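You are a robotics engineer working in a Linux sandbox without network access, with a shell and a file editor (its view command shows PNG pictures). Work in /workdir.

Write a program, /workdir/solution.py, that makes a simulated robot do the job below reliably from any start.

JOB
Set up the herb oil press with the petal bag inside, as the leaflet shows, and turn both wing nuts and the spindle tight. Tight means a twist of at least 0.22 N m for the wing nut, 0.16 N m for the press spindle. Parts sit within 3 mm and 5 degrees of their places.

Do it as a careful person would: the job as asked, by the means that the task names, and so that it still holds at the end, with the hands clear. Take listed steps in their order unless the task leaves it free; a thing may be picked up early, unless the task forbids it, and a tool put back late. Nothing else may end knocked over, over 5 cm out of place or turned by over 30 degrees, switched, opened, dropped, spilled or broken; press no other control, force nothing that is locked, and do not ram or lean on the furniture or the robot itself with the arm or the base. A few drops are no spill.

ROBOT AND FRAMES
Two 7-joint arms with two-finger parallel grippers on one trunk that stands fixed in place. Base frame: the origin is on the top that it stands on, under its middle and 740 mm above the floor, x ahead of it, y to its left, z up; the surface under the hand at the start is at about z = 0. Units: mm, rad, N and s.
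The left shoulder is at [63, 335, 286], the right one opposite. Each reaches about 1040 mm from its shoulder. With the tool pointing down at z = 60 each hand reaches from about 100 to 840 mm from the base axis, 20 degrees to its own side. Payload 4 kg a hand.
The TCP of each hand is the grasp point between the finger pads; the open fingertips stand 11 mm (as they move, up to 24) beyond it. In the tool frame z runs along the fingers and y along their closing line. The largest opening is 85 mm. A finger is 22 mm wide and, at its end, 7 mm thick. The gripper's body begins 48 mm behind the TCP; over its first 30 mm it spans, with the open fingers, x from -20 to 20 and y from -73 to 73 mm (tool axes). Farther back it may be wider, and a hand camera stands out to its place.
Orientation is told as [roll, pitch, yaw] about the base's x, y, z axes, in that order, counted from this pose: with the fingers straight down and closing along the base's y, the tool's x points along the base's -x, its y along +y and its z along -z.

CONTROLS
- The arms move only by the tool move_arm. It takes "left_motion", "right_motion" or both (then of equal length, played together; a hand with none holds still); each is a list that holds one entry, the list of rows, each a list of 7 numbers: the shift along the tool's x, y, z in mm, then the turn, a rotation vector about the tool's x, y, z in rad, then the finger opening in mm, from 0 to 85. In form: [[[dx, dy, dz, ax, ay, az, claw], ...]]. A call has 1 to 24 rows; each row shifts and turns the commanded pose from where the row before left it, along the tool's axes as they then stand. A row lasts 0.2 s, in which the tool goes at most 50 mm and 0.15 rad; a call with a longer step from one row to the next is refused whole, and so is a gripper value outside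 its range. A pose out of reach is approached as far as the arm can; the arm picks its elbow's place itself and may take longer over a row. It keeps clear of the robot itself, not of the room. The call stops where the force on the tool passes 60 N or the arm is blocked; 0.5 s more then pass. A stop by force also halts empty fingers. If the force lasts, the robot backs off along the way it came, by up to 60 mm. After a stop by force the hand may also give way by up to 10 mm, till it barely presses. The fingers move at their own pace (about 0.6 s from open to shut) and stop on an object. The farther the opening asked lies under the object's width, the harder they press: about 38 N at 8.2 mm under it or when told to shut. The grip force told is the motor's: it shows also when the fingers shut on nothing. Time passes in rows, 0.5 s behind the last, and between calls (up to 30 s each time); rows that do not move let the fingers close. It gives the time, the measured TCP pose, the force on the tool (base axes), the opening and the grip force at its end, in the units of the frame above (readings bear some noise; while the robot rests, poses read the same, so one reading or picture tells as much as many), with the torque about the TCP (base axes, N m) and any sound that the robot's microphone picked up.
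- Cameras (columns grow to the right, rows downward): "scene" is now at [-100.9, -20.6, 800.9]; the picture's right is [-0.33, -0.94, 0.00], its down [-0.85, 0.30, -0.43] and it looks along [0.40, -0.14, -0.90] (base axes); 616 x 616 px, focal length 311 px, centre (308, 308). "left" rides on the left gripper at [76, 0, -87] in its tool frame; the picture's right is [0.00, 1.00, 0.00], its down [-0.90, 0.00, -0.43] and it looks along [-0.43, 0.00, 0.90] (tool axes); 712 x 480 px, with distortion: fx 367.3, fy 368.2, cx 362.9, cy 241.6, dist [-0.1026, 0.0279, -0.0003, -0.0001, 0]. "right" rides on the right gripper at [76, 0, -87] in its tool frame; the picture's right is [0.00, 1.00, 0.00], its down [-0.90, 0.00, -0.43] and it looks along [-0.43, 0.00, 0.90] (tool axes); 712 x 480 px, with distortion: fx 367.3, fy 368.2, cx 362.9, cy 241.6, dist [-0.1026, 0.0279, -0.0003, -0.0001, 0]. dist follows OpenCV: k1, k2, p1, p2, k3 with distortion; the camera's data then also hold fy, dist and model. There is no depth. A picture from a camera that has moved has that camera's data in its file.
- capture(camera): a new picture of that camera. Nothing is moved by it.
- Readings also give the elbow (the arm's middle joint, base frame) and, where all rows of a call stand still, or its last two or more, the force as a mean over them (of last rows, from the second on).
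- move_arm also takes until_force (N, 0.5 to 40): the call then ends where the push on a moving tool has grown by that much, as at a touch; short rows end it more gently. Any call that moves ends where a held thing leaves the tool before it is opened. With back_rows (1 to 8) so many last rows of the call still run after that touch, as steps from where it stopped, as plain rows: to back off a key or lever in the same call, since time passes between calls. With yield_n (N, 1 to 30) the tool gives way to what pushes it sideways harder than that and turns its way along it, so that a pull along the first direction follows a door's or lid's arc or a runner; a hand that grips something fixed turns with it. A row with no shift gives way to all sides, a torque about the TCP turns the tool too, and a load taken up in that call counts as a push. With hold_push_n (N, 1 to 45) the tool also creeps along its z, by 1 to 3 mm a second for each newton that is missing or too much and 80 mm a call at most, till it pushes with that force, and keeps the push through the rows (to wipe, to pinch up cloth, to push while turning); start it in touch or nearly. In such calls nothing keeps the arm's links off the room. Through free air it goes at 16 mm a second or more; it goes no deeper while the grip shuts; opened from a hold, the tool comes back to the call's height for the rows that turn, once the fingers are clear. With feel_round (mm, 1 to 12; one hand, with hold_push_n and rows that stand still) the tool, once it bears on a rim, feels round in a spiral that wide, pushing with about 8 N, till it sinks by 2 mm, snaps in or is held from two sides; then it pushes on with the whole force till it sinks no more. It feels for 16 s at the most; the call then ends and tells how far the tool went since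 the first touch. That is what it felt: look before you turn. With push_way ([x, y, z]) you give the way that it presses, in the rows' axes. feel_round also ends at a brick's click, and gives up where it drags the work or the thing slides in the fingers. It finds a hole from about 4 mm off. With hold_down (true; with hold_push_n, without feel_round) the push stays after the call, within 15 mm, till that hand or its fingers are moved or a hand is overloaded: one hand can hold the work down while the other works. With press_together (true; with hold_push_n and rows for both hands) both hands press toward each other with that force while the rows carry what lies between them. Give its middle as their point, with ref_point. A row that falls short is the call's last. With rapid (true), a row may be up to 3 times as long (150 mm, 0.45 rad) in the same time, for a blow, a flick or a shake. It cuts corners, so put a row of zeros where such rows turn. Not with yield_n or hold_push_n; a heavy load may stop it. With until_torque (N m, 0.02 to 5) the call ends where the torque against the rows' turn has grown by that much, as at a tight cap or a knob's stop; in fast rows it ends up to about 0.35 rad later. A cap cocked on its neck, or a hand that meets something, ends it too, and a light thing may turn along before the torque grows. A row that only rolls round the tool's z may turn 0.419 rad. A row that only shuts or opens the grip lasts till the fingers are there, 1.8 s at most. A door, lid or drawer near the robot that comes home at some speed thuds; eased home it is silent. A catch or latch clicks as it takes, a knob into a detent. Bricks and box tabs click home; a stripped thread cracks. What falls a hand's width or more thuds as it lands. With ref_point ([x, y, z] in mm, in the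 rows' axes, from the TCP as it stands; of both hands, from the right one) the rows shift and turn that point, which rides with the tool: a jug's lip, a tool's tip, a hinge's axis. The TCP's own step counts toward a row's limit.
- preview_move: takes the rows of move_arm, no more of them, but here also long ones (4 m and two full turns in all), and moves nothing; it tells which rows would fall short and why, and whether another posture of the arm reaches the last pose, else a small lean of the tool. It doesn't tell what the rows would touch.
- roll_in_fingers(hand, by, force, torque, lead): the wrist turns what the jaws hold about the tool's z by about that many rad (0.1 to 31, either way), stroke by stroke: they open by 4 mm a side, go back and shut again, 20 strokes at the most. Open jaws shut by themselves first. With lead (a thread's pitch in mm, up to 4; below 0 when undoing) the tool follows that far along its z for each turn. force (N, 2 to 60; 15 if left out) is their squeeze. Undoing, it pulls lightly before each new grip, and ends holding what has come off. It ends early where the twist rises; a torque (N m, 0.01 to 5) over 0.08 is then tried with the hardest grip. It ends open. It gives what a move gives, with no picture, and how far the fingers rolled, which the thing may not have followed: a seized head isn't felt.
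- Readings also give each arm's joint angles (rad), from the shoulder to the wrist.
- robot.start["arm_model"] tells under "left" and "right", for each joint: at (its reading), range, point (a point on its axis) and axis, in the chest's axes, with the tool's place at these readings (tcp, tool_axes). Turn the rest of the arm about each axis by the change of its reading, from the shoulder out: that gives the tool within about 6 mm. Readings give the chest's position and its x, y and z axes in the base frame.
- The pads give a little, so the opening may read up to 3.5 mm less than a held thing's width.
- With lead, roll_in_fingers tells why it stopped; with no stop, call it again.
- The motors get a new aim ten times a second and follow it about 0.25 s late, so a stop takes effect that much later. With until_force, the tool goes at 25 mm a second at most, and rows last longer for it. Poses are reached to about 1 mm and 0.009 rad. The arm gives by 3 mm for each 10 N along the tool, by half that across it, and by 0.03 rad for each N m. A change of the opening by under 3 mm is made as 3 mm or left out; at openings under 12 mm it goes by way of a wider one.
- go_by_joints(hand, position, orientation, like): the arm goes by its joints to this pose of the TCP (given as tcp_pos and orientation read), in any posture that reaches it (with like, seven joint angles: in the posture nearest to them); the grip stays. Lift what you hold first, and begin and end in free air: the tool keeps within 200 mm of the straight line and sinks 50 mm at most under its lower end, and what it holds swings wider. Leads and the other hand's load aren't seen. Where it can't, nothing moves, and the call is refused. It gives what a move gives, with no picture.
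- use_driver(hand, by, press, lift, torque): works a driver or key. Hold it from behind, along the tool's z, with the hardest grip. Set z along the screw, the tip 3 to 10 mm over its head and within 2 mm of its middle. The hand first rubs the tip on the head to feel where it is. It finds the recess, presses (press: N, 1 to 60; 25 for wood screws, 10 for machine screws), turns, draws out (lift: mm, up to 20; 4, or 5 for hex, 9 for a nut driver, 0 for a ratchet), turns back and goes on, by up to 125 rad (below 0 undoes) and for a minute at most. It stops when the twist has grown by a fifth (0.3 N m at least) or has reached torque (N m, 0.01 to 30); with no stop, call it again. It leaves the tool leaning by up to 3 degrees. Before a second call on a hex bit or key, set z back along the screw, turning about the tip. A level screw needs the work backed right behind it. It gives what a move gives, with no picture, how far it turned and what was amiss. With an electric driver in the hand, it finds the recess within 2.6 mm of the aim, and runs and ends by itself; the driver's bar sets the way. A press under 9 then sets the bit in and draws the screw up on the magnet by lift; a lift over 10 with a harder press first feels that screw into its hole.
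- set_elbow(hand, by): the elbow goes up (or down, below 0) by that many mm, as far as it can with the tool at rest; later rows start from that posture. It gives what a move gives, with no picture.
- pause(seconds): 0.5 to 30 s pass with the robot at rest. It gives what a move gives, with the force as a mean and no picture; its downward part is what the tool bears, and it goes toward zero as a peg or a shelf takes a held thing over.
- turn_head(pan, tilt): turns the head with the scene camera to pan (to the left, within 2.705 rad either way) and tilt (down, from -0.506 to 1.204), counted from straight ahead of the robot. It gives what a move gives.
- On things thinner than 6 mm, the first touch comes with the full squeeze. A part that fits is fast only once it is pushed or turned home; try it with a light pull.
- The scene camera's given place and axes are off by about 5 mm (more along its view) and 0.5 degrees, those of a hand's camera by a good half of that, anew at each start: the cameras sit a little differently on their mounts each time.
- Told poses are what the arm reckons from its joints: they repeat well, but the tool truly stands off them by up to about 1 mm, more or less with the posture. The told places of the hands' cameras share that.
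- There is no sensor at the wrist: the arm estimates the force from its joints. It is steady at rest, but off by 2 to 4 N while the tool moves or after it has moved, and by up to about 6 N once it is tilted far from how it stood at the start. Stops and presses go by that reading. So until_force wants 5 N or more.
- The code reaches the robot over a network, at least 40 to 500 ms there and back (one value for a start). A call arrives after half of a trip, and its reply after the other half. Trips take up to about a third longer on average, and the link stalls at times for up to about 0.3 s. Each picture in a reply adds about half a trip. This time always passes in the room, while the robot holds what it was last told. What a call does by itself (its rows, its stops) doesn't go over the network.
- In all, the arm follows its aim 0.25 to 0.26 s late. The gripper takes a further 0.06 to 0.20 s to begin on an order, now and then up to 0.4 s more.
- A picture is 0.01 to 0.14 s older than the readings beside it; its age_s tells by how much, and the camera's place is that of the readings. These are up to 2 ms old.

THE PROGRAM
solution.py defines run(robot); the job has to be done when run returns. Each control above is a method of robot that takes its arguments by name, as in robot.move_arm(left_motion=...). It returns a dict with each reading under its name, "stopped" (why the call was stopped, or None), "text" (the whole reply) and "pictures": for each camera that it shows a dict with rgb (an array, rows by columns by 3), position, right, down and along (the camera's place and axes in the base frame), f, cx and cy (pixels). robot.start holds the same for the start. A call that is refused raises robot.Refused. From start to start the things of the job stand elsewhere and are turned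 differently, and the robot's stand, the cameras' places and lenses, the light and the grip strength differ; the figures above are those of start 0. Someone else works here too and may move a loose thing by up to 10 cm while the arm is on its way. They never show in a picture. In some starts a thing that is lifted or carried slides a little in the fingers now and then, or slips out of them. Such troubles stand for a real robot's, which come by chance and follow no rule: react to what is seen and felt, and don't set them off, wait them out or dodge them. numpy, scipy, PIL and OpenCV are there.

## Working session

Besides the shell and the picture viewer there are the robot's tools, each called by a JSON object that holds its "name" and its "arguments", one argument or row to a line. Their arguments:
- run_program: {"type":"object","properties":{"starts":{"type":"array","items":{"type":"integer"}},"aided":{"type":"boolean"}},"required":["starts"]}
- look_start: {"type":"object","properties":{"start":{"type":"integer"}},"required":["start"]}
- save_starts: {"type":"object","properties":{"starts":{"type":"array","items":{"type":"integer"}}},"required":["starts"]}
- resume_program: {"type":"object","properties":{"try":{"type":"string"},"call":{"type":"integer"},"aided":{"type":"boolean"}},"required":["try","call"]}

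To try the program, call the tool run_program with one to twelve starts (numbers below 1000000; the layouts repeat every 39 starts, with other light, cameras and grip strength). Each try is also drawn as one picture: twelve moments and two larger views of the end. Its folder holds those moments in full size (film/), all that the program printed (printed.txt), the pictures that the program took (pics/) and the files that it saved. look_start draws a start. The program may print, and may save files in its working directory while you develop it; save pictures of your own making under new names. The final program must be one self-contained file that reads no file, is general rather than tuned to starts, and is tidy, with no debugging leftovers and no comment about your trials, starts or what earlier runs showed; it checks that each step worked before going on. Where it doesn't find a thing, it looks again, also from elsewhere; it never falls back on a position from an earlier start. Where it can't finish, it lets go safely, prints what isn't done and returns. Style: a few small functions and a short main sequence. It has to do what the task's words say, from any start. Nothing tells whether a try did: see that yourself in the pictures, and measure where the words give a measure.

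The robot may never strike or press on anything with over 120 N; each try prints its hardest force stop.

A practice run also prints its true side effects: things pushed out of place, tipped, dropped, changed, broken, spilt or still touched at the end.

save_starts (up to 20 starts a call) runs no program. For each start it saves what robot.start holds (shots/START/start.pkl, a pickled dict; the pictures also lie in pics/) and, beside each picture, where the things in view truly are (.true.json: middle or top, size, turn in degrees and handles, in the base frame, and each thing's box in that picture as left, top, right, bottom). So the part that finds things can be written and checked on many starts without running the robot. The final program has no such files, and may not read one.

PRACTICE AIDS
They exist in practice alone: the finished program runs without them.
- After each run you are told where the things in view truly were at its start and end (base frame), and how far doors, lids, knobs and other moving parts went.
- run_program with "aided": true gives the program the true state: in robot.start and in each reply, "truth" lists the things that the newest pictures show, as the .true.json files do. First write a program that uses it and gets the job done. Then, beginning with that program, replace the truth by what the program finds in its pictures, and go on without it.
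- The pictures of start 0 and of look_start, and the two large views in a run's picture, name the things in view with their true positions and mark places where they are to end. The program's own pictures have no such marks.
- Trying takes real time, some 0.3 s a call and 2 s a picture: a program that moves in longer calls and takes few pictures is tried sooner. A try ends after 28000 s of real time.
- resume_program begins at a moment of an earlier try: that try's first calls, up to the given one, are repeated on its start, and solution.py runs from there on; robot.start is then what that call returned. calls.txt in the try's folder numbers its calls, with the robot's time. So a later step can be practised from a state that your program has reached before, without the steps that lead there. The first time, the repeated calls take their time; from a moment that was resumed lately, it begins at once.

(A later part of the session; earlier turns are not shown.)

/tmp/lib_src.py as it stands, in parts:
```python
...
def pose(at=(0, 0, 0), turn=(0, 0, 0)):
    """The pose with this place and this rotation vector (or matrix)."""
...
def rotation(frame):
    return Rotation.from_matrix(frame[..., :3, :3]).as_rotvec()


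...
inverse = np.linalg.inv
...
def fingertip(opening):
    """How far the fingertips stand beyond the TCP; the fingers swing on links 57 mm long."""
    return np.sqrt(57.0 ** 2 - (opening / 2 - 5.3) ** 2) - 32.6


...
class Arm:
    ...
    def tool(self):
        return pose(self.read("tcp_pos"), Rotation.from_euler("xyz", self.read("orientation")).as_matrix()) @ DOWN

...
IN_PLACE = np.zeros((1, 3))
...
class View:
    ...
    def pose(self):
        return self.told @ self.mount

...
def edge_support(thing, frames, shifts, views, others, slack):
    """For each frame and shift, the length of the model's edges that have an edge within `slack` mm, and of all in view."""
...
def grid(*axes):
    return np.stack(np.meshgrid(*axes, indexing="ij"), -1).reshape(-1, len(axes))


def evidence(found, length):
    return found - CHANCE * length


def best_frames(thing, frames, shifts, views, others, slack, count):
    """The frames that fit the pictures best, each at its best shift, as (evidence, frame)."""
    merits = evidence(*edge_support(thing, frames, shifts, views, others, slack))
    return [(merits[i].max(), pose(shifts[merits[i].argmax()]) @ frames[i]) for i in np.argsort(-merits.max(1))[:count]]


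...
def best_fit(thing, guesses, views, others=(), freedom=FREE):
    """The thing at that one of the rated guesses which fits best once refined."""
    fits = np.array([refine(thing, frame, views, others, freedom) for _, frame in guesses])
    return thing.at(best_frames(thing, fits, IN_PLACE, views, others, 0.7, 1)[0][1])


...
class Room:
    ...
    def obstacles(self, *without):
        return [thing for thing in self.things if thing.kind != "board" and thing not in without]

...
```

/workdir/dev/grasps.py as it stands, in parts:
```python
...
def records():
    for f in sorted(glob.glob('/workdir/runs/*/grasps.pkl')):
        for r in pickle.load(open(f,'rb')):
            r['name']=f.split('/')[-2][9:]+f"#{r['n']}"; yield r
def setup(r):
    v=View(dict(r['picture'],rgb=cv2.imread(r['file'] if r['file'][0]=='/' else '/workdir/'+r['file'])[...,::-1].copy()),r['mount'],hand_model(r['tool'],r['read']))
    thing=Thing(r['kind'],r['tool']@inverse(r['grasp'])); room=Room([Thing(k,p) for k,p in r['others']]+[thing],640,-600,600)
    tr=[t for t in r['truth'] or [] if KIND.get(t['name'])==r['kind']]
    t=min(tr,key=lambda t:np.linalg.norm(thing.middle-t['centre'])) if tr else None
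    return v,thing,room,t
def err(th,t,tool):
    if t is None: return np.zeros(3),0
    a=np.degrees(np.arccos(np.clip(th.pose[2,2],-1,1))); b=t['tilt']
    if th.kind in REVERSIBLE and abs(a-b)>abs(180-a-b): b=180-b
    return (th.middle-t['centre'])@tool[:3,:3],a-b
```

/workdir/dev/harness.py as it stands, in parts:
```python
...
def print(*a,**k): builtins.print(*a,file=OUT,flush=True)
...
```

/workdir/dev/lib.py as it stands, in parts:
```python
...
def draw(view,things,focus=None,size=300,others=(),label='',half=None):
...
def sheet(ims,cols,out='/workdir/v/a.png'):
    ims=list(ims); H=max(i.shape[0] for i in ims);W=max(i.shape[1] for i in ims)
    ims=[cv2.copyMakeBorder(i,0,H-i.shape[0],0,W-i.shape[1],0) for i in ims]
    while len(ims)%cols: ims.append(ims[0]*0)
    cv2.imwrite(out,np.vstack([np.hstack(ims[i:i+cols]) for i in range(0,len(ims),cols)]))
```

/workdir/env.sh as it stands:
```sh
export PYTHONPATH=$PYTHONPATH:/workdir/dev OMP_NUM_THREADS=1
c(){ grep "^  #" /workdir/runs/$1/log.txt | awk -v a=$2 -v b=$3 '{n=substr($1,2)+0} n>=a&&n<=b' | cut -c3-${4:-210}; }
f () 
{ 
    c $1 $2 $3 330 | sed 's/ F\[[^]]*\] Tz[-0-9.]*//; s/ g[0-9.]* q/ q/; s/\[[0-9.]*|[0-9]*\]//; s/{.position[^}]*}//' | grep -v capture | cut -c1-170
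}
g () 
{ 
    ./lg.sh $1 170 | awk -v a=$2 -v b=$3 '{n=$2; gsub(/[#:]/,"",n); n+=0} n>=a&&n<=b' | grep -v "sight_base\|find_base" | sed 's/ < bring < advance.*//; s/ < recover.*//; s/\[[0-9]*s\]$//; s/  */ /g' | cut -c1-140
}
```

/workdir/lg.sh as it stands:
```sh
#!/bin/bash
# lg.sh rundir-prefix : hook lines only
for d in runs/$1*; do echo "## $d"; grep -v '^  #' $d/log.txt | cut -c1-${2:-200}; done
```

```bash
cd /workdir; . ./env.sh; g 033_start57 345 560 | cut -c1-120; for n in 369 419 495; do f 033_start57 $((n-3)) $n | cut -c1-110; done
```

```text
twist_rises #352 True calls 6 T 0.44 
turn_nut #353 calls 35 
confirm #355 [ 237. -218. 136.] err[-0.5 -0.1 -0.1] t0/0 local [0.4 0.3 0. ] 
carry_out #355 ==== nut done t=674.6 real=789 
next_move #355 nut shift 32 right w41.5/57.5 tilt 8>8 to [ 350. -450. 18.] 
inspect #362 nut [ 416. -473. 10.] err[-0.9 -0.6 1.4] t86/90 moved 2.4 sup 0.81 
next_move #362 nut stand 27 right w41.5/57.5 tilt 28>60 to [ 360. -126. 0.] 
TROUBLE #369: the fingers did not get the nut @ pick
look_again #407 nut[ 416 -472 9] spi[ 355 -350 23] 
next_move #407 nut shift 31 right w41.5/57.5 tilt 9>9 to [ 350. -450. 18.] 
inspect #413 nut [ 421. -471. 9.] err[-1.2 0.1 -0. ] t89/90 moved 4.8 sup 0.85 
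next_move #413 nut shift 30 right w41.5/57.5 tilt 7>7 to [ 350. -450. 18.] 
TROUBLE #419: the fingers did not get the nut @ pick
look_again #459 nut[ 421 -471 9] spi[ 355 -350 23] 
next_move #459 nut shift 34 right w18/34 tilt 22>22 to [ 350. -450. 18.] 
inspect #465 nut [ 426. -472. 9.] err[-1.1 -0.3 -0.1] t89/90 moved 5.1 sup 0.85 
next_move #465 nut shift 31 right w18/34 tilt 1>0 to [ 350. -450. 18.] 
pick #473 op 19.2 [ 425. -471. 54.] err[-0.9 -1.1 0.7] t90/91 
check_grasp #475 [ 360. -456. 47.] err[-1.1 -1.3 0.5] t90/91 sup 0.84 
lower #481 calls 6 off [-0.1 -0. 0.5] F[ 0.3 -1.7 2.7] [ 360. -456. 18.] err[-1.1 -1. 0.2] t90/91 
next_move #483 nut stand 26 right w41.5/57.5 tilt 45>45 to [ 360. -186. 0.] 
inspect #488 nut [ 360. -455. 19.] err[-1.1 0.4 0.5] t88/90 moved 1.5 sup 0.88 
next_move #488 nut stand 26 right w41.5/57.5 tilt 43>45 to [ 360. -186. 0.] 
TROUBLE #495: the fingers did not get the nut @ pick
look_again #533 spi[ 355 -350 23] nut[ 354 -466 18] 
next_move #533 nut stand 29 right w41.5/57.5 tilt 39>52 to [ 360. -126. 0.] 
inspect #537 nut [ 354. -467. 18.] err[-0.6 0.3 0. ] t90/90 moved 0.8 sup 0.86 
next_move #537 nut stand 28 right w41.5/57.5 tilt 37>52 to [ 360. -126. 0.] 
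pick #545 op 41.6 [ 354. -465. 64.] err[-0.2 0. 0.6] t91/90 
check_grasp #548 [ 359. -125. 42.] err[ 0.4 -0.5 0.4] t0/2 sup 0.71 
lower #552 calls 4 off [0.3 0. 0.7] F[-2. 2.5 1.5] [ 360. -126. 12.] err[ 0.3 0. -0.1] t0/2 
next_move #554 nut fit 5 right w18/34 tilt 0>0 to [238. -77. 132.] 
inspect #559 nut [ 359. -126. 12.] err[ 0.4 0.4 -0.1] t0/0 moved 1.0 sup 0.86 
next_move #559 nut fit 3 right w18/34 tilt 0>0 to [238. -77. 132.] 
#366 t707.5 r 1  p[415.5,-496.3,51.3] o[0.152,-0.524,1.253] op57.5/57.2 q[-0.7,0.8,0.1,1.7,-0.5,1.1,-0.7]   
#367 t709.1 r 5 {'until_force': 8} p[416.1,-483.5,29.3] o[0.157,-0.532,1.25] op57.5/57.2 q[-0.7,0.8,0.1,1.8,-0
#368 t710.0 r 1  p[416.2,-483.8,29.8] o[0.155,-0.532,1.251] op57.5/57.2 q[-0.7,0.8,0.1,1.8,-0.6,1.0,-0.7]   
#369 t711.3 r 1  p[416.5,-484.9,33.2] o[0.148,-0.532,1.255] op31.5/32.8 q[-0.7,0.8,0.1,1.8,-0.6,1.0,-0.7]   
#416 t802.0 r 1  p[425.3,-476.7,53.9] o[0.127,-0.016,1.316] op57.5/58.0 q[0.1,0.7,0.7,1.9,-0.6,0.8,-0.9]   
#417 t803.6 r 5 {'until_force': 8} p[422.6,-475.4,29.2] o[0.14,-0.022,1.316] op57.5/58.0 q[0.0,0.8,0.6,1.9,-0.
#418 t804.5 r 1  p[422.8,-475.3,29.6] o[0.127,-0.016,1.316] op57.5/58.0 q[0.0,0.8,0.6,1.9,-0.6,0.8,-0.9]   
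#419 t805.6 r 1  p[423.1,-475.3,32.6] o[0.124,-0.016,1.316] op31.5/31.6 q[0.0,0.8,0.6,1.9,-0.6,0.8,-0.9]   
#492 t949.2 r 6 {'until_force': 8} p[370.8,-461.8,32.8] o[-0.097,-0.812,2.73] op57.5/57.2 q[-0.3,1.1,0.2,1.4,-
#493 t950.0 r 1  p[370.6,-461.5,34.1] o[-0.091,-0.799,2.733] op57.5/57.2 q[-0.3,1.1,0.2,1.4,-0.2,1.5,0.2]   
#494 t950.9 r 1  p[370.8,-461.3,32.8] o[-0.091,-0.799,2.733] op57.5/57.2 q[-0.3,1.1,0.2,1.4,-0.2,1.5,0.2]   
#495 t952.1 r 1  p[371.0,-462.2,34.2] o[-0.087,-0.8,2.731] op31.5/31.6 q[-0.3,1.1,0.2,1.4,-0.2,1.5,0.2]   
```

```bash
cd /workdir; . ./env.sh; g 033_start51 500 1400 | grep -v "^check_grasp.*sup [0-9.]* $" | cut -c1-125
```

```text
TROUBLE #603: the spindle does not go in @ lower < put_in
TROUBLE #620: the spindle has tilted in the fingers @ check_grasp < lower < set_down < put_aside < let_go
lower #627 calls 4 off [-0.5 0.1 0.2] F[ 1.3 -0.4 1.2] [ 480. -388. 41.] err[-0.4 -3. -1.3] t0/10 
put_aside #629 
look_again #669 spi[ 458 -399 17] 
next_move #669 spindle stand 18 right w45/61 tilt 16>60 to [ 362. -260. 9.] 
inspect #673 holder [ 362.1 -259.9 23.2] t0 moved 0.5 sup 0.90 
inspect #679 spindle [ 458. -400. 16.] err[1.3 2.4 0.3] t75/75 moved 0.8 sup 0.66 
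next_move #679 spindle stand 17 right w45/61 tilt 15>60 to [ 362. -260. 9.] 
pick #687 op 45.6 [ 458. -400. 62.] err[1.9 1.8 0.6] t75/75 
TROUBLE #689: the right arm did not get through: stopped in row 4 (right hand): the held thing left the tool; the commanded p
look_again #733 spi[ 455 -400 17] 
next_move #733 spindle stand 20 right w45/61 tilt 15>60 to [ 362. -260. 9.] 
inspect #737 holder [ 361.9 -259.6 23.2] t0 moved 0.3 sup 0.89 
inspect #743 spindle [ 455. -400. 16.] err[0.7 1.6 0.2] t74/75 moved 1.3 sup 0.63 
next_move #743 spindle stand 19 right w45/61 tilt 14>60 to [ 362. -260. 9.] 
pick #750 op 45.6 [ 454. -400. 61.] err[1.4 1. 0.5] t74/75 
lower #760 calls 5 off [-0.6 -0.6 0.3] F[ 1. -1.1 -0.9] [ 361. -260. 50.] err[-0.6 -0.2 -1. ] t0/2 
next_move #762 spindle fit 4 right w45/61 tilt 0>0 to [238. -47. 121.] 
inspect #771 spindle [ 362. -260. 49.] err[ 0.2 1.5 -1.6] t0/0 moved 1.3 sup 0.82 
next_move #771 spindle fit 4 right w45/61 tilt 0>0 to [238. -47. 121.] 
pick #778 op 46.0 [ 363. -259. 94.] err[-0.4 0.7 -1.6] t0/1 
check_grasp #780 [237. -45. 193.] err[ 3.2 -0.5 -1. ] t0/7 sup 0.73 SLID [-1.3 -0. -2.1] [-0. 0. -0.] 
TROUBLE #872: the spindle has tilted in the fingers @ check_grasp < lower < put_in
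lower #881 calls 4 off [ 0.7 0.2 -3.7] F[ 0.3 1.1 -1. ] [ 363. -259. 46.] err[ -1.4 -12.4 -5. ] t0/28 
put_aside #883 
look_again #1033 spi[ 368 -258 27] 
next_move #1033 spindle fit 6 right w45/61 tilt 7>0 to [238. -47. 121.] 
inspect #1041 spindle [ 371. -240. 33.] err[ 1.6 0.2 -5.6] t62/50 moved 19.9 sup 0.45 
next_move #1041 spindle stand 18 right w45/61 tilt 32>30 to [ 362. -260. 9.] 
pick #1052 op 45.6 [ 370. -238. 80.] err[-1.2 2.2 -3.9] t57/50 
check_grasp #1055 [ 361. -265. 108.] err[ 0.5 -2.2 -3.2] t0/7 sup 0.80 SLID [4.9 0. 2.4] [-0. -0. 0.] 
TROUBLE #1157: the spindle does not go in @ lower < set_down
TROUBLE #1275: the spindle does not go in @ lower < set_down < put_aside < let_go
check_grasp #1278 [ 419. -472. 45.] err[ 0.9 -0.4 3.1] t71/64 sup 0.82 SLID [-3.9 0. 1.8] [ 0. 0. -0.] 
lower #1282 calls 4 off [-0.3 0.2 -3.3] F[-0.1 -0.4 2.1] [ 420. -478. 15.] err[ 1.6 0.3 -1.5] t72/75 
put_aside #1284 
look_again #1321 spi[ 420 -478 15] 
next_move #1321 spindle stand 21 right w45/61 tilt 34>37 to [ 362. -260. 9.] 
inspect #1325 holder [ 362.4 -259.9 23.2] t0 moved 0.5 sup 0.89 
inspect #1333 spindle [ 421. -478. 16.] err[-0.1 0.1 0.3] t75/75 moved 2.2 sup 0.77 
next_move #1333 spindle stand 22 right w45/61 tilt 30>45 to [ 362. -260. 9.] 
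pick #1340 op 45.2 [ 421. -478. 61.] err[-0.1 0.1 0.2] t75/75 
lower #1349 calls 5 off [0.4 0. 1.3] F[0.4 1.2 0.3] [ 363. -260. 51.] err[ 0.6 0.3 -0.1] t0/1 
next_move #1351 spindle fit 6 right w45/61 tilt 0>0 to [238. -47. 121.] 
inspect #1357 spindle [ 362. -260. 50.] err[ 0.3 0.8 -1.2] t0/0 moved 1.3 sup 0.79 
next_move #1357 spindle fit 6 right w45/61 tilt 0>0 to [238. -47. 121.] 
pick #1366 op 45.6 [ 363. -260. 95.] err[-0.2 0.2 -1.4] t0/0 
lower #1372 calls 4 off [-0. -0.7 -0.6] F[-0.6 0.3 1.3] [238. -47. 161.] err[-0.2 0.9 -2.1] t0/0 
confirm #1376 [239. -46. 161.] err[ 0.6 2.1 -1.2] t0/0 local [-0.7 1. 0. ] 
turn_spindle #1382 calls 2 
confirm #1384 [238. -46. 145.] err[ 0.1 2. -1.7] t0/0 local [-0.7 0.4 0. ] 
carry_out #1384 ==== spindle done t=2266.9 real=2464 
```

```bash
cd /workdir; . ./env.sh; g 033_start51 440 625 | cut -c1-125;  g 033_start51 778 872 | cut -c1-125 | head -8
```

```text
twist_rises #453 True calls 6 T 0.56 
turn_nut #454 calls 35 
confirm #456 [238. 22. 135.] err[-0.8 0.1 -0.5] t0/0 local [-0.4 0.1 0. ] 
carry_out #456 ==== nut done t=855.7 real=950 
next_move #456 spindle stand 18 right w45/61 tilt 40>37 to [ 361. -259. 9.] 
inspect #464 holder [ 362.2 -260. 22.8] t0 moved 1.4 sup 0.89 
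inspect #468 spindle [ 319. -252. 25.] err[-0.3 0.7 0.1] t74/75 moved 0.5 sup 0.76 
next_move #468 spindle stand 17 right w45/61 tilt 39>38 to [ 362. -260. 9.] 
pick #475 op 44.0 [ 319. -252. 70.] err[ 0.7 1. -0.2] t74/75 
check_grasp #478 [ 362. -260. 107.] err[0.2 0.9 0.5] t0/1 sup 0.79 
lower #482 calls 4 off [ 0.1 -0. 2.3] F[0.6 1.4 0.5] [ 362. -260. 52.] err[-0.6 1. 0.6] t0/1 
next_move #484 spindle fit 2 right w45/61 tilt 0>0 to [238. -48. 120.] 
inspect #490 spindle [ 363. -261. 50.] err[-0.2 0.5 -1.2] t0/0 moved 1.9 sup 0.77 
next_move #490 spindle fit 2 right w45/61 tilt 0>0 to [238. -48. 120.] 
pick #497 op 46.0 [ 362. -260. 95.] err[-0.7 0.6 -1.8] t0/1 
check_grasp #499 [239. -46. 192.] err[ 2.4 -0.1 -1.5] t0/7 sup 0.72 SLID [-1. 0. -2.7] [ 0. 0. -0.] 
check_grasp #505 [237. -47. 174.] err[ 3.4 -0.1 -1.1] t0/7 sup 0.74 
check_grasp #511 [238. -47. 174.] err[ 3.1 -0. -2. ] t0/7 sup 0.72 
check_grasp #518 [238. -45. 175.] err[ 3.5 0.6 -1.1] t0/7 sup 0.72 
check_grasp #525 [237. -48. 174.] err[ 3.3 1. -2. ] t0/7 sup 0.71 
check_grasp #532 [236. -45. 174.] err[ 3. 1. -2.] t0/7 sup 0.73 
check_grasp #538 [240. -47. 174.] err[ 4.2 1. -1.8] t0/7 sup 0.71 
check_grasp #546 [237. -47. 174.] err[ 3.6 1.5 -2.1] t0/7 sup 0.70 
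check_grasp #553 [239. -48. 174.] err[ 4. 1.4 -1.4] t0/8 sup 0.71 
check_grasp #559 [240. -46. 174.] err[ 4.4 1.2 -1.3] t0/8 sup 0.72 
check_grasp #566 [238. -44. 174.] err[ 4.2 2.2 -2. ] t0/9 sup 0.72 
check_grasp #572 [236. -48. 174.] err[ 4.1 1.9 -1.7] t0/9 sup 0.70 
check_grasp #578 [237. -50. 174.] err[ 4.1 1.9 -1.5] t0/9 sup 0.69 
check_grasp #584 [239. -44. 174.] err[ 4.4 2.9 -2.2] t0/10 sup 0.68 
check_grasp #591 [235. -49. 174.] err[ 4.4 2.5 -2.3] t0/10 sup 0.63 
check_grasp #597 [239. -48. 174.] err[ 5.3 2.8 -2.4] t0/11 sup 0.69 
check_grasp #603 [236. -45. 174.] err[ 5.5 3.8 -2.3] t0/11 sup 0.61 
TROUBLE #603: the spindle does not go in @ lower < put_in
check_grasp #608 [ 362. -260. 107.] err[ 6. -1. -2.3] t0/11 sup 0.64 
check_grasp #614 [ 362. -260. 85.] err[ 6.9 -0.1 -3.2] t0/12 sup 0.63 
TROUBLE #620: the spindle has tilted in the fingers @ check_grasp < lower < set_down < put_aside < let_go
check_grasp #623 [ 480. -388. 71.] err[-0.6 -2.5 -1.1] t0/10 sup 0.73 
pick #778 op 46.0 [ 363. -259. 94.] err[-0.4 0.7 -1.6] t0/1 
check_grasp #780 [237. -45. 193.] err[ 3.2 -0.5 -1. ] t0/7 sup 0.73 SLID [-1.3 -0. -2.1] [-0. 0. -0.] 
check_grasp #788 [237. -47. 174.] err[ 3.2 -1. -1.5] t0/7 sup 0.72 
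check_grasp #794 [238. -47. 174.] err[ 3.7 -0.2 -1.4] t0/7 sup 0.71 
check_grasp #800 [239. -46. 174.] err[ 3.1 -0.9 -0.7] t0/7 sup 0.74 
check_grasp #806 [237. -48. 174.] err[ 3.5 0.2 -0.9] t0/7 sup 0.73 
check_grasp #812 [237. -46. 174.] err[ 3.7 0.4 -1.7] t0/7 sup 0.71 
check_grasp #818 [240. -47. 174.] err[ 3.9 -0.2 -0.9] t1/7 sup 0.71 
```

```bash
cd /workdir; cat src/03_vision.py
```

```text
# ---------------------------------------------------------------- pictures

EDGE_BINS = 8
IN_PLACE = np.zeros((1, 3))
CHANCE = 0.35      # about this share of a misplaced model's edges meets an edge all the same
WOOD = (0.21, 0.32)
PALETTE = {        # the logarithms of red / green, green / blue and brightness against the table's, and their spreads
    "wood": ((0, 0, -0.05), (0.05, 0.07, 0.25)),
    "board": ((-0.27, -0.25, -0.08), (0.05, 0.06, 0.22)),
    "white": ((-0.2, -0.3, 0.54), (0.05, 0.06, 0.2)),
    "dark": ((-0.22, -0.27, -0.9), (0.05, 0.06, 0.3)),
    "brown": ((0.01, -0.15, -0.85), (0.06, 0.07, 0.3)),
    "green": ((-0.49, -0.14, -0.35), (0.07, 0.06, 0.3)),
    "yellow": ((0.04, 0.45, -0.3), (0.08, 0.16, 0.4)),
}


def hand_model(tool, opening):
    """What of a hand hides things from its camera."""
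    tip, y = fingertip(opening), opening / 2
    sides = [prism for side in (-1, 1) for prism in (block(26, 16, tip - 45, tip + 1.5, y=side * (y + 7)),
                                                     block(42, 70, -100, tip - 36, y=side * (y + 32)))]
    return Thing("hand", tool, [*sides, block(44, 90, -100, -46)])


class View:
    """A picture without distortion, and where it was taken from."""

    def __init__(self, picture, mount=None, hand=None):
        axes = Rotation.from_matrix(np.c_[picture["right"], picture["down"], picture["along"]]).as_matrix()
        self.told, self.mount, self.hand = pose(picture["position"], axes), pose() if mount is None else mount, hand
        self.focal = np.array([picture["f"], picture.get("fy", picture["f"])])
        self.centre = np.array([picture["cx"], picture["cy"]]) - 0.5
        lens = np.c_[np.r_[np.diag(self.focal), [[0, 0]]], [*self.centre, 1]]
        self.rgb = cv2.undistort(np.float32(picture["rgb"]), lens, np.array(picture.get("dist", [0] * 5), float))
        self.smooth = cv2.GaussianBlur(self.rgb, (0, 0), 0.8)
        self.size = np.array(self.rgb.shape[1::-1])

    @property
    def pose(self):
        return self.told @ self.mount

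    @property
    def eye(self):
        return self.pose[:3, 3]

    def project(self, points):
        local = (points - self.eye) @ self.pose[:3, :3]
        return local[..., :2] / np.maximum(local[..., 2:], 1) * self.focal + self.centre

    def slopes(self, points):
        """How the pixels of points change as the points move: 2 x 3 numbers for each."""
        return np.stack([self.project(points + 0.5 * axis) - self.project(points - 0.5 * axis) for axis in (X, Y, Z)], -1)

    def shows(self, points, things=()):
        """Which points are in the picture and not behind the hand or one of the things."""
        pixels = self.project(points)
        shown = ((pixels > 4) & (pixels < self.size - 5)).all(-1)
        for thing in [*things, *filter(None, [self.hand])]:
            shown[shown] = ~thing.hides(points[shown], self.eye)
        return shown

    def uncovered(self, room):
        """Which pixels look onto the table past the hand and the known things."""
        columns, rows = (np.arange(1.5, size, 4) for size in self.size)
        rays = np.c_[(grid(columns, rows) - self.centre) / self.focal, np.ones(len(columns) * len(rows))] @ self.pose[:3, :3].T
        points = self.eye + rays * self.eye[2] / np.maximum(-rays[:, 2:], 0.2)
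        shown = (self.shows(points, room.obstacles()) & (room.to_walls(points) > 5)).reshape(len(columns), -1)
        return cv2.resize(cv2.erode(np.float32(shown.T), np.ones((3, 3))), tuple(self.size))

    def sample(self, image, pixels):
        flat = np.float32(pixels).reshape(-1, pixels.shape[-2], 2)
        values = cv2.remap(image, flat, None, cv2.INTER_LINEAR, borderMode=cv2.BORDER_REPLICATE)
        return values.reshape(pixels.shape[:-1] + image.shape[2:])

    @cached_property
    def colours(self):
        """Each pixel's place in the palette, which is counted from the table's colour in this picture."""
        tones = np.log(self.smooth + 12) @ np.float32([(1, 0, 1 / 3), (-1, 1, 1 / 3), (0, -1, 1 / 3)])
        table = grid(np.arange(0, 620, 12), np.arange(-600, 600, 12), [0])
        samples, wood = self.sample(tones, self.project(table[self.shows(table), None]))[:, 0], np.array([*WOOD, 5])
        for reach in (0.17, 0.1):
            near = np.linalg.norm(samples[:, :2] - wood[:2], axis=1) < reach
            wood = np.median(samples[near], 0) if near.sum() > 10 else wood
        return np.argmin([(((tones - np.float32(wood + tone)) / np.float32(spread)) ** 2).sum(-1)
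                          for tone, spread in PALETTE.values()], 0).astype(np.uint8)

    def coloured(self, colour):
        return np.float32(self.colours == list(PALETTE).index(colour))

    @cached_property
    def edginess(self):
        """For each direction across an edge, how sure it is (0 to 1) that a pixel lies on such an edge."""
        dx, dy = (cv2.Scharr(self.smooth, -1, *order) / 32 for order in ((1, 0), (0, 1)))
        xx, yy, xy = (dx * dx).mean(2), (dy * dy).mean(2), (dx * dy).mean(2)
        strength = np.sqrt(xx + yy) / (cv2.blur(self.smooth.mean(2), (5, 5)) + 40)
        strength = np.maximum(strength - 0.6 * cv2.blur(strength, (7, 7)), 0)
        sure = strength ** 2 / (strength ** 2 + 0.016 ** 2)
        across = np.arctan2(2 * xy, xx - yy)
        return np.array([sure * np.exp(2.5 * (np.cos(across - angle) - 1))
                         for angle in np.arange(EDGE_BINS, dtype=np.float32) * np.float32(2 * np.pi / EDGE_BINS)])


def seen_edges(thing, frames, view, others=()):
    """For each frame: the middles of the thing's edge pieces, their normals in the picture, and their weights.

    A weight is the piece's visible length in pixels; a crease between two visible faces counts for less.
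    """
    eyes, lines, creased = moved(inverse(frames), [view.eye]), [], []
    for prism in thing.prisms:
        lines.append(prism.edges(eyes[:, 0]))
        creased.append(prism.distance(lines[-1].mean(2) + unit(lines[-1].mean(2) - eyes)) < -0.01)
    lines = np.concatenate(lines, 1)
    middles, ends = lines.mean(2), [view.project(moved(frames, lines[:, :, end])) for end in (0, 1)]
    points = moved(frames, middles)
    shown = ~np.any([prism.hides(middles, eyes) for prism in thing.prisms], 0)
    shown[shown] = view.shows(points[shown], others)
    along = ends[1] - ends[0]
    return points, unit(along[..., ::-1] * (1, -1)), np.linalg.norm(along, axis=-1) * shown * np.where(np.hstack(creased), 0.2, 1)


def edge_bins(normals):
    return np.round(np.arctan2(normals[..., 1], normals[..., 0]) * EDGE_BINS / np.pi).astype(int) % EDGE_BINS


def edge_support(thing, frames, shifts, views, others, slack):
    """For each frame and shift, the length of the model's edges that have an edge within `slack` mm, and of all in view."""
    found, length = np.zeros((len(frames), len(shifts))), np.full((len(frames), 1), 1e-6)
    middle = moved(frames, [thing.centre]).mean((0, 1))
    for view in views:
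        points, normals, weights = seen_edges(thing, frames, view, others)
        if not weights.any():
            continue
        keep = np.argsort(-weights, axis=1)[:, :(weights > 0).sum(1).max()]
        pixels, bins, weights = (values[np.arange(len(frames))[:, None], keep] for values in
                                 (np.clip(view.project(points), 0, view.size - 1), edge_bins(normals), weights))
        slopes = view.slopes(middle)
        steps, scale = np.round(shifts @ slopes.T).astype(int), np.linalg.norm(slopes, 2)
        reach, pad = int(np.clip(round(slack * scale), 1, 6)), np.abs(steps).max() + 1
        low, high = pixels.min((0, 1)).astype(int), pixels.max((0, 1)).astype(int) + 2 * pad + 1
        window = np.pad(view.edginess[:, max(low[1] - pad, 0):high[1] - pad, max(low[0] - pad, 0):high[0] - pad],
                        [(0, 0), *((max(pad - low[i], 0), pad + 1) for i in (1, 0))])
        window = np.array([cv2.blur(cv2.dilate(layer, np.ones((2 * reach + 1,) * 2, np.uint8)), (3, 3)) for layer in window])
        columns, rows = np.moveaxis(np.round(pixels).astype(int) - low + pad, -1, 0)
        index = (bins * window.shape[1] + rows) * window.shape[2] + columns
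        values = window.ravel()[index[:, None] + (steps @ (1, window.shape[2]))[:, None]]
        found += (values @ np.float32(weights)[..., None])[..., 0] / scale
        length += weights.sum(1, keepdims=True) / scale
    return found, length


def edge_offsets(view, pixels, normals, reach):
    """How far along their normals from pixels the picture's nearest clear edge lies, and how clear it is."""
    offsets = np.arange(-reach - 1.5, reach + 1.6, 0.5)
    colours = view.sample(view.smooth, pixels[:, None] + offsets[:, None] * normals[:, None])
    contrast = np.linalg.norm(colours[:, 2:] - colours[:, :-2], axis=-1)
    before, here, after, offsets = contrast[:, :-2], contrast[:, 1:-1], contrast[:, 2:], offsets[2:-2]
    sure = here / (here + 0.05 * (colours.mean((1, 2))[:, None] + 40))
    merit = np.where((here >= before) & (here > after), sure ** 3 * np.exp(-1.5 * (offsets / reach) ** 2), 0)
    best = np.arange(len(pixels)), merit.argmax(1)
    between = 0.25 * (after - before)[best] / np.maximum((2 * here - before - after)[best], 1e-6)
    return offsets[best[1]] + np.clip(between, -0.25, 0.25), sure[best] ** 3 * (merit[best] > 0)


FREE, UPRIGHT, FLAT = np.eye(6), np.eye(6)[[0, 1, 2, 5]], np.eye(6)[[0, 1, 5]]


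def refine(thing, frame, views, others=(), freedom=FREE):
    """Moves a frame till the model's edges lie on the pictures'; `freedom` has the twists about its middle that are allowed."""
    for slack in (4.5, 3.3, 2.5, 1.8, 1.3, 1, 0.8):
        middle, found = moved(frame, [thing.centre])[0], []
        for view in views:
            points, normals, lengths = (values[0] for values in seen_edges(thing, frame[None], view, others))
            points, normals, lengths = points[lengths > 0], normals[lengths > 0], lengths[lengths > 0]
            if len(points):
                reach = np.clip(slack * np.linalg.norm(view.slopes(middle), 2), 1.5, 10)
                pulls = (normals[:, None] @ view.slopes(points))[:, 0]
                offsets, sure = edge_offsets(view, view.project(points), normals, reach)
                found.append((np.c_[pulls, np.cross(points - middle, pulls) / 20] @ freedom.T, offsets,
                              sure * lengths, np.full(len(points), reach)))
        if not found:
            break
        (rows, offsets, weights, reaches), step = map(np.concatenate, zip(*found)), np.zeros(len(freedom))
        for strictness in (1, 2, 3):
            weighted = rows.T * (weights / (1 + (strictness * (offsets - rows @ step) / reaches) ** 2) ** 2)
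            step = np.linalg.solve(weighted @ rows + 0.3 * np.eye(len(freedom)), weighted @ offsets)
        twist = step @ freedom
        frame = pose(middle + twist[:3], twist[3:] / 20) @ pose(-middle) @ frame
    return frame


def grid(*axes):
    return np.stack(np.meshgrid(*axes, indexing="ij"), -1).reshape(-1, len(axes))


def evidence(found, length):
    return found - CHANCE * length


def best_frames(thing, frames, shifts, views, others, slack, count):
    """The frames that fit the pictures best, each at its best shift, as (evidence, frame)."""
    merits = evidence(*edge_support(thing, frames, shifts, views, others, slack))
    return [(merits[i].max(), pose(shifts[merits[i].argmax()]) @ frames[i]) for i in np.argsort(-merits.max(1))[:count]]


def support(thing, views, others=()):
    """The share of the thing's visible edges that the pictures show where the model has them."""
    found, length = edge_support(thing, thing.pose[None], IN_PLACE, views, others, 0.7)
    return float(found[0, 0] / length[0, 0])


def best_fit(thing, guesses, views, others=(), freedom=FREE):
    """The thing at that one of the rated guesses which fits best once refined."""
    fits = np.array([refine(thing, frame, views, others, freedom) for _, frame in guesses])
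    return thing.at(best_frames(thing, fits, IN_PLACE, views, others, 0.7, 1)[0][1])


def calibrate(views, base):
    """Finds how a hand's camera truly sits on its mount, and where the base is, from views of it all round."""
    marks, steps = base.corners[[0, 1, 2, 3, -1, -56 * 3 - 1]], np.arange(-33, 34, 3)
    for _ in range(2):
        starts = np.array([base.pose @ pose(z * Z, yaw * Z) for z in (-8, 0, 8) for yaw in (-0.05, 0, 0.05)])
        fits = [best_fit(base, best_frames(base, starts, grid(steps, steps, [0]), [view], (), 1.5, 3), [view]) for view in views]
        seen = [(view.told, inverse(view.pose) @ fit.pose) for view, fit in zip(views, fits) if support(fit, [view]) > 0.72]
        if len(seen) < 3:
            return False

        def unpacked(x):
            return pose(x[:3], x[3:6] / 100), base.pose @ pose((*x[6:8], 0), x[8] / 100 * Z)

        def misses(x):
            mount, frame = unpacked(x)
            apart_by = [moved(told @ mount @ local, marks) - moved(frame, marks) for told, local in seen]
            return np.r_[np.ravel(apart_by), 0.05 * x[:3], 0.5 * x[3:6]]

        result = least_squares(misses, np.zeros(9), loss="soft_l1")
        views[0].mount[:], base.pose = unpacked(result.x)
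        if len(seen) == len(views) and np.abs(result.fun[:-6]).max() < 2:
            break
    return np.abs(result.fun[:-6]).max() < 3


LEANING, LYING = [(0.33, 0)], [(1.2, 0), (1.57, 0)]
ATTITUDES = {                                           # how things come to rest: tilt, and spin about their own axis
    "dish": [(0, 0), *LEANING],
    "cylinder": [(0, 0), *LEANING, *LYING],
    "bag": [(0, 0), *LEANING, *LYING],
    "piston": [(0, 0), *LEANING, (1.6, 0), (1.95, 0)],
    "sleeve": [(0, 0), *LYING],
    "crossbar": [(0, 0), (0.15, 0), (0.3, 0), (0.35, np.pi / 2), (1.57, np.pi / 2)],
    "nut": [(0, 0), (np.pi, 0), *((tilt, np.pi / 2 + roll) for tilt in (1.2, 1.57, 1.9) for roll in (-0.9, -0.3, 0.3, 0.9, 1.57))],
    "spindle": [(0, 0), (1.15, 0), (1.33, 0), (1.55, 0), (np.pi, 0)],
}


def search(kind, spot, views, others):
    """The thing of this kind that fits the pictures best with its coloured part about a spot on the table."""
    thing, guesses = Thing(kind, pose()), []
    steps = 3 * (np.arange(-8, 9) if kind == "cylinder" else np.arange(-5, 6))
    shifts = grid(steps, steps, (0, BOARD_TOP, 17)[:2 + (kind == "crossbar")])
    marked = np.vstack([prism.corners for prism in thing.prisms if prism.colour]).mean(0)
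    for tilt, spin in ATTITUDES[kind]:
        count = 1 if np.sin(tilt) < 0.01 and all(prism.round for prism in thing.prisms) else int(np.clip(thing.radius, 24, 72))
        turns = Rotation.from_euler("ZYZ", grid(np.arange(count) * 2 * np.pi / count, [tilt], [spin])).as_matrix()
        frames = np.array([pose((*(spot[:2] - (turn @ marked)[:2]), -(thing.corners @ turn[2]).min()), turn) for turn in turns])
        guesses += best_frames(thing, frames, shifts, views, others, 1.8, 2)
    guesses = sorted(guesses, key=lambda guess: -guess[0])[:10]
    for _ in range(int(thing.radius / 22)):
        guesses = best_frames(thing, np.array([frame for _, frame in guesses]), grid(steps, steps, [0]), views, others, 1.8, 10)
    return best_fit(thing, guesses[:6], views, others)


def likely_spots(kind, views, room):
    """Places on the table where the views agree on the kind's colour, or on detail that no known thing explains."""
    model = Thing(kind, pose())
    colour = next(prism.colour for prism in model.prisms if prism.colour)
    axes = np.arange(60, room.back, 4), np.arange(room.right, room.left, 4), (18, 35, 75)
    points, sums = grid(*axes).reshape(len(axes[0]), -1, 3), 0
    for view in views:
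        unknown = view.uncovered(room)
        cue = view.coloured(colour) + cv2.blur(view.edginess.max(0), (5, 5))
        sums = sums + view.sample(np.dstack([cue * unknown, unknown]), view.project(points))
    sums = sums.reshape(len(axes[0]), -1, 3, 2)
    blur = min(model.radius, 50) / 10
    rating = ndimage.gaussian_filter(sums[..., 0] / (sums[..., 1] + 1), (blur, blur, 0)).max(2)
    peaks = np.argwhere(rating == ndimage.maximum_filter(rating, 7))
    peaks = sorted(peaks, key=lambda peak: -rating[tuple(peak)])[:7]
    return [(rating[i, j], np.array([axes[0][i], axes[1][j], 20.0])) for i, j in peaks]


def best_rectangles(top_view, size, count=1):
    """The poses of rectangles inside which a top view of the table is high, and around which it is low."""
    reach = int(np.hypot(*size) / 8) + 8
    cells, ratings = 4 * grid(*[np.arange(-reach, reach + 1)] * 2), []
    yaws = np.arange(-np.pi / 2, np.pi / 2, 0.05)
    for yaw in yaws:
        beyond = (np.abs(cells @ pose(turn=yaw * Z)[:2, :2]) - np.divide(size, 2)).max(1).reshape(2 * reach + 1, -1)
        inside, around = (beyond < 0) & (beyond > -40), (beyond > 0) & (beyond < 20)
        ratings.append(cv2.filter2D(top_view, -1, inside / inside.sum() - around / around.sum()))
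    ratings, found = np.array(ratings), []
    for _ in range(count):
        turn, i, j = np.unravel_index(ratings.argmax(), ratings.shape)
        found.append(pose(TOP_VIEW[i, j], yaws[turn] * Z))
        ratings[:, np.linalg.norm(TOP_VIEW - TOP_VIEW[i, j], axis=-1) < min(size)] = -np.inf
    return found


TOP_VIEW = grid(np.arange(0, 900, 4), np.arange(-900, 900, 4), [5]).reshape(225, 450, 3)


def read_scene(view):
    """The table's edges, the press base, the boards and the leaflet, from a picture of the head's camera."""
    wood, board, green = (view.sample(view.coloured(colour), view.project(TOP_VIEW)) for colour in ("wood", "board", "green"))
    patches = ndimage.label(ndimage.binary_opening(wood > 0.5, iterations=2))[0]
    table = TOP_VIEW[np.bincount(patches.ravel())[patches] * (patches > 0) > 1200]
    (_, right, _), (back, left, _) = np.percentile(table, (0.3, 99.7), axis=0)
    things = [Thing("base", raised(best_rectangles(green, (180, 120))[0], -5))]
    things += [Thing("board", raised(frame, -5)) for frame in best_rectangles(board - wood, (270, 240), 2)]
    leaflet, steps = Thing("leaflet", pose()), np.arange(-15, 16, 6)
    frames = np.array([pose((x, y, 0), yaw * Z) for x, y, yaw in grid(np.arange(back - 85, 380, -36), np.arange(right + 200, left - 200, 36), (-0.1, 0, 0.1))])
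    things.append(best_fit(leaflet, best_frames(leaflet, frames, grid(steps, steps, [0]), [view], (), 5, 4), [view], (), FLAT))
    return Room(things, back, right, left)


def find_walls(views, room):
    """Moves each wall to a little inside the line near it at which close pictures show the table's wood ending."""
    offsets, found = np.arange(-50, 51, 2), []
    for way, far, along in ((X, room.back, np.outer(np.arange(room.right + 60, room.left - 60, 10), Y)),
                            *((side * Y, side * far, np.outer(np.arange(0, room.back - 60, 10), X))
                              for side, far in ((-1, room.right), (1, room.left)))):
        lines = along[:, None] + np.outer(far + offsets, way)
        tones = np.vstack([np.log(view.sample(view.smooth, view.project(lines)) + 12)[view.shows(lines, room.obstacles()).all(1)]
                           for view in views])
        steps = np.linalg.norm(tones[:, 2:] - tones[:, :-2], axis=-1)
        found.append(far - 10 + (offsets[1 + np.median(steps, 0).argmax()] if len(steps) > 8 else -15))
    room.back, room.right, room.left = found[0], -found[1], found[2]


def nearest_views(views, spot, room, count=3):
    """The views that show a spot best."""
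    shown = [view for view in views if view.shows(spot + 20 * np.array([X, -X, Y, -Y]), room.all("column", "leaflet")).all()]
    return sorted(shown, key=lambda view: np.linalg.norm(view.eye - spot) + 3 * np.linalg.norm((view.eye - spot)[:2]))[:count]


def refit(thing, views, room, span, freedom=FLAT):
    """The thing at the place within a span of its last one where it fits the pictures best."""
    others, steps = room.obstacles(thing), np.linspace(-span, span, 11)
    starts = np.array([thing.pose @ pose(turn=yaw * Z) for yaw in np.linspace(-0.4, 0.4, 5) * span / thing.radius])
    return best_fit(thing, best_frames(thing, starts, grid(steps, steps, [0]), views, others, span / 8, 3), views, others, freedom)


def find_fixtures(views, room):
    """Fits the boards and the leaflet closely, and finds the board that bears the spindle's holder and the pegs."""
    for thing in room.all("board", "leaflet"):
        thing.pose = refit(thing, views, room, 40 if thing.kind == "leaflet" else 15).pose
    frames = np.array([board.pose @ pose(turn=yaw * Z) for board in room.all("board") for yaw in (0, np.pi)])
    frame = best_frames(Thing("pegs", pose()), frames, IN_PLACE, views, room.obstacles(), 1.5, 1)[0][1]
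    room.things += [Thing("pegs", frame), Thing("holder", frame @ HOLDER)]


PARTS = {"crossbar": 1, "dish": 1, "piston": 1, "bag": 1, "nut": 2, "cylinder": 1, "spindle": 1, "sleeve": 2}
FAIR = {"bag": 0.5, "spindle": 0.52, "sleeve": 0.66}      # the least support of a true fit, where it isn't 0.58


def convincing(fit, views, room, share=1.0, instead_of=None):
    return support(fit, views, room.obstacles(instead_of)) > share * FAIR.get(fit.kind, 0.58)


def identify(room, views):
    """Adds to the room those of the missing parts that the pictures show."""
    for kind, count in PARTS.items():
        for _ in range(count - len(room.all(kind))):
            fits = []
            for rating, spot in likely_spots(kind, views, room):
                near = nearest_views(views, spot, room)
                thing = near and search(kind, spot, near, room.obstacles())
                if thing and convincing(thing, near, room) and distance(room.obstacles(), thing.middle[None])[0] > 0:
                    fits.append((support(thing, near, room.obstacles()) + 0.3 * rating, thing))
                    if convincing(thing, near, room, 1.22):
                        break
            room.things += [thing for _, thing in sorted(fits, key=lambda fit: fit[0])[-1:]]


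def merit(thing, views, room, without):
    return best_frames(thing, thing.pose[None], IN_PLACE, views, room.obstacles(without), 0.7, 1)[0][0]


def clearly_better(fit, rival, view, others):
    """Whether a picture speaks so clearly for one fit against another that chance does not explain it."""
    (found, length), (rival_found, rival_length) = (np.ravel(edge_support(thing, thing.pose[None], IN_PLACE, [view], others, 0.7))
                                                    for thing in (fit, rival))
    return (found / length > max(rival_found / rival_length + 0.03, 0.5)
            and 0.72 * evidence(found, length) > evidence(rival_found, rival_length))


def fit_closely(thing, views, room):
    """The pose at which a part fits close pictures best; quite upright, if it is nearly so."""
    others = room.obstacles(thing)
    marked = moved(thing.pose, np.vstack([prism.corners for prism in thing.prisms if prism.colour])).mean(0)
    fits = [refit(thing, views, room, 6, FREE), search(thing.kind, marked, views, others)]
    best = max(fits, key=lambda fit: merit(fit, views, room, thing))
    frame = turned_over(best) if thing.kind in REVERSIBLE and best.pose[2, 2] < 0 else best.pose
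    if frame[2, 2] > 0.93:
        erect = pose(best.middle, yaw_of(frame) * Z) @ pose(-thing.centre)
        erect = thing.at(refine(thing, erect, views, others, UPRIGHT))
        if thing.kind == "spindle" or merit(erect, views, room, thing) > 0.9 * merit(best, views, room, thing):
            return erect.pose
    return frame
```

```bash
cd /workdir; . ./env.sh; cat dev/rerun.py; cat dev/grasps.py; sed -n 1,200p dev/hooks.py | grep -n "def \|wrap" | head -40; grep -n "def " dev/lib.py
```

```text
"""dev: replays a hooked run offline and saves the state at each check_grasp -> runs/X/grasps.pkl"""
import sys,glob,pickle,os,cv2,numpy as np,traceback
sys.path.insert(0,'/workdir/dev')
from data import log
cv2.setNumThreads(1)
def go(d):
    src=open(d+'/solution.py').read().split('import sys, time, traceback, pickle')[0]
    import types; M=types.ModuleType('m'); sys.modules['m']=M; G=M.__dict__; exec(compile(src,'s','exec'),G)
    L=log(d); files=[f for f in sorted(glob.glob(d+'/pics/*.png'),key=lambda f:int(f.split('/')[-1].split('_')[0])) if '/000_' not in f]
    class Done(BaseException): pass
    class Fake:
        start=L[0][2]; n=0; caps=0
        class Refused(Exception): pass
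        def __getattr__(s,name):
            def f(**k):
                s.n+=1
                if s.n>=len(L) or L[s.n][0]!=name: raise Done(f'{s.n}/{len(L)} {name}')
                r=dict(L[s.n][2])
                if name=='capture':
                    c=k['camera']; r['pictures']={c:dict(r['pictures'][c],rgb=cv2.imread(files[s.caps])[...,::-1].copy())}; s.file=files[s.caps]; s.caps+=1; s.last=r
                return r
            return f
    robot=Fake(); out=[]; cg=G['check_grasp']
    def check(room,arm,view,*a):
        ld=arm.load
        out.append(dict(n=robot.n,file=robot.file,picture={a:b for a,b in robot.last['pictures'][arm.name].items() if a!='rgb'},truth=robot.last.get('truth'),mount=arm.mount.copy(),tool=arm.tool,read=float(arm.read('opening')),
            kind=ld.thing.kind,grasp=ld.grasp.copy(),opening=ld.opening,origin=ld.origin.copy(),width=ld.hold.width,others=[(t.kind,t.pose.copy()) for t in room.things if t is not ld.thing],
            by=traceback.extract_stack()[-2].name))
        return cg(room,arm,view,*a)
    G['check_grasp']=check
    try: G['run'](robot); end='end'
    except Done as e: end=str(e)
    except Exception as e: end=repr(e)
    pickle.dump(out,open(d+'/grasps.pkl','wb')); print(d,len(out),end,robot.n,len(L),flush=True)
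for d in sys.argv[1:]: go(d)
from lib import *
import pickle
from data import KIND
def records():
    for f in sorted(glob.glob('/workdir/runs/*/grasps.pkl')):
        for r in pickle.load(open(f,'rb')):
            r['name']=f.split('/')[-2][9:]+f"#{r['n']}"; yield r
def setup(r):
    v=View(dict(r['picture'],rgb=cv2.imread(r['file'] if r['file'][0]=='/' else '/workdir/'+r['file'])[...,::-1].copy()),r['mount'],hand_model(r['tool'],r['read']))
    thing=Thing(r['kind'],r['tool']@inverse(r['grasp'])); room=Room([Thing(k,p) for k,p in r['others']]+[thing],640,-600,600)
    tr=[t for t in r['truth'] or [] if KIND.get(t['name'])==r['kind']]
    t=min(tr,key=lambda t:np.linalg.norm(thing.middle-t['centre'])) if tr else None
    return v,thing,room,t
def err(th,t,tool):
    if t is None: return np.zeros(3),0
    a=np.degrees(np.arccos(np.clip(th.pose[2,2],-1,1))); b=t['tilt']
    if th.kind in REVERSIBLE and abs(a-b)>abs(180-a-b): b=180-b
    return (th.middle-t['centre'])@tool[:3,:3],a-b
9:def vs(thing,frame=None):
15:def hook(name,after=None,before=None):
17:    def g(*a,**k):
26:def ready(room,b,*a):
43:def dump(room,step):
48:def _told(self,*a):
52:def run(robot):
8:def tool_of(r,h): return pose(r[h+'_tcp_pos'],Rotation.from_euler('xyz',r[h+'_orientation']).as_matrix())@DOWN
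9:def views_of(shots,mounts):
11:def draw(view,things,focus=None,size=300,others=(),label='',half=None):
22:def sheet(ims,cols,out='/workdir/v/a.png'):
```

```bash
cd /workdir; . ./env.sh; sed -n 1,30p dev/lib.py; ls runs/*/grasps.pkl | wc -l; (time python3 dev/rerun.py runs/033_start51) 2>&1 | tail -4
```

```text
"""dev: the program's sources as a module, plus drawing"""
import glob,sys,time
sys.path.insert(0,'/workdir/dev')
exec(compile(''.join(open(f).read() for f in sorted(glob.glob('/workdir/src/0*.py'))),'/tmp/lib_src.py','exec'))
open('/tmp/lib_src.py','w').write(''.join(open(f).read() for f in sorted(glob.glob('/workdir/src/0*.py'))))
from data import load,surveys,log
np.set_printoptions(precision=2,suppress=True,linewidth=200); cv2.setNumThreads(1)
def tool_of(r,h): return pose(r[h+'_tcp_pos'],Rotation.from_euler('xyz',r[h+'_orientation']).as_matrix())@DOWN
def views_of(shots,mounts):
    return [View(s['picture'],mounts.get(s['camera']),None if s['camera']=='scene' else hand_model(tool_of(s['reading'],s['camera']),s['reading'][s['camera']+'_opening'])) for s in shots]
def draw(view,things,focus=None,size=300,others=(),label='',half=None):
    if focus is None: s=1; c=view.size/2; W,H=view.size
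    else:
        c=view.project(focus.middle); h=half or np.linalg.norm(view.slopes(focus.middle),2)*focus.radius*1.15; s=size/2/h; W=H=size
    M=np.array([[s,0,W/2-s*c[0]],[0,s,H/2-s*c[1]]]); im=cv2.warpAffine(view.rgb[...,::-1].copy(),M,(int(W),int(H)),flags=cv2.INTER_CUBIC)
    im=(255*(np.clip(im,0,255)/255.)**.75).astype('u1')
    for t in things:
        P,n,w=seen_edges(t,t.pose[None],view,[o for o in others if o is not t])
        for p in view.project(P[w>0])@M[:,:2].T+M[:,2]: cv2.circle(im,(int(p[0]*4),int(p[1]*4)),3,(255,0,255),-1,cv2.LINE_AA,2)
    cv2.putText(im,label,(2,12),0,.42,(0,0,0),3);cv2.putText(im,label,(2,12),0,.42,(0,255,255),1)
    return im
def sheet(ims,cols,out='/workdir/v/a.png'):
    ims=list(ims); H=max(i.shape[0] for i in ims);W=max(i.shape[1] for i in ims)
    ims=[cv2.copyMakeBorder(i,0,H-i.shape[0],0,W-i.shape[1],0) for i in ims]
    while len(ims)%cols: ims.append(ims[0]*0)
    cv2.imwrite(out,np.vstack([np.hstack(ims[i:i+cols]) for i in range(0,len(ims),cols)]))
18

real	2m22.784s
user	2m21.596s
sys	0m1.063s
```

```bash
cd /workdir; . ./env.sh; cat > /tmp/g1.py <<'E'
from grasps import *
def fits_of(r):
    view,thing,room,t=setup(r); tool=r['tool']; others=room.obstacles(thing); pads=tool@pose((fingertip(r['opening'])-10)*Z)
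    slides = grid(np.arange(-12, 13, 1.5), [0], np.arange(-6, 25, 1.5)) @ tool[:3, :3].T
    across = tool[:3, 1]
    freedom = np.array([(*across, 0, 0, 0), (*tool[:3, 0], 0, 0, 0), (*tool[:3, 2], 0, 0, 0), (0, 0, 0, *across)])
    fits = [best_fit(thing, [(0, thing.pose)], [view], others, freedom[:1])]
    for tilts, twists in (([0], freedom[:3]), (np.linspace(-1.1, 1.1, 23), freedom)):
        turns = np.array([pads @ pose(turn=tilt * Y) @ inverse(pads) @ fits[0].pose for tilt in tilts])
        guesses = [(0, fits[0].pose), *best_frames(thing, turns, slides, [view], others, 1, 4)]
        fits.append(best_fit(thing, guesses, [view], others, twists))
    return view,thing,room,t,fits,others
if __name__=='__main__':
  ims=[]
  for r in records():
    if r['kind']=='spindle' and r['name'].startswith('51#') and r['n'] in (478,499,505,532,597,780,1055,1368,1369,1370):
        view,thing,room,t,fits,others=fits_of(r)
        ev=[np.ravel(edge_support(f,f.pose[None],IN_PLACE,[view],others,0.7)) for f in fits]
        print(r['name'],'true tilt',t['tilt'],'fit',round(np.degrees((rotation(inverse(r['tool'])@fits[2].pose@inverse(thing.pose)@r['tool']))[1]),1),[f"{a/b:.2f}/{evidence(a,b):.0f}" for a,b in ev],err(thing,t,r['tool'])[0],err(fits[2],t,r['tool'])[0])
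        if r['n'] in (499,505,780,1055): ims+=[draw(view,[fits[0]],thing,330,others,r['name']+' kept'),draw(view,[fits[2]],thing,330,others,'tilted')]
  sheet(ims,4)
E
python3 /tmp/g1.py
```

```text
51#478 true tilt 1 fit -16.1 ['0.82/76', '0.86/82', '0.84/87'] [ 0.7   0.85 -0.15] [-7.72  1.42 -4.66]
51#499 true tilt 7 fit -1.1 ['0.38/6', '0.72/88', '0.74/90'] [ 0.09  2.13 -1.27] [0.5  2.35 1.65]
51#505 true tilt 7 fit 4.1 ['0.74/92', '0.73/91', '0.72/90'] [1.57 2.96 1.08] [ 4.79  2.76 -1.27]
51#532 true tilt 7 fit -2.0 ['0.73/89', '0.72/88', '0.74/91'] [2.33 2.08 1.97] [1.45 2.16 1.6 ]
51#597 true tilt 11 fit -18.9 ['0.69/80', '0.67/77', '0.82/98'] [5.08 3.19 2.38] [-5.2   2.88  1.61]
51#780 true tilt 7 fit 8.7 ['0.42/15', '0.70/82', '0.68/82'] [ 0.65  2.62 -1.15] [ 8.05  2.42 -2.  ]
51#1055 true tilt 7 fit 8.7 ['0.22/-20', '0.80/94', '0.86/105'] [1.46 0.65 4.07] [1.19 0.79 2.74]
51#1368 true tilt 0 fit -0.8 ['0.75/92', '0.79/102', '0.79/103'] [ 0.6  -1.01  1.33] [ 1.86 -1.08  0.04]
```

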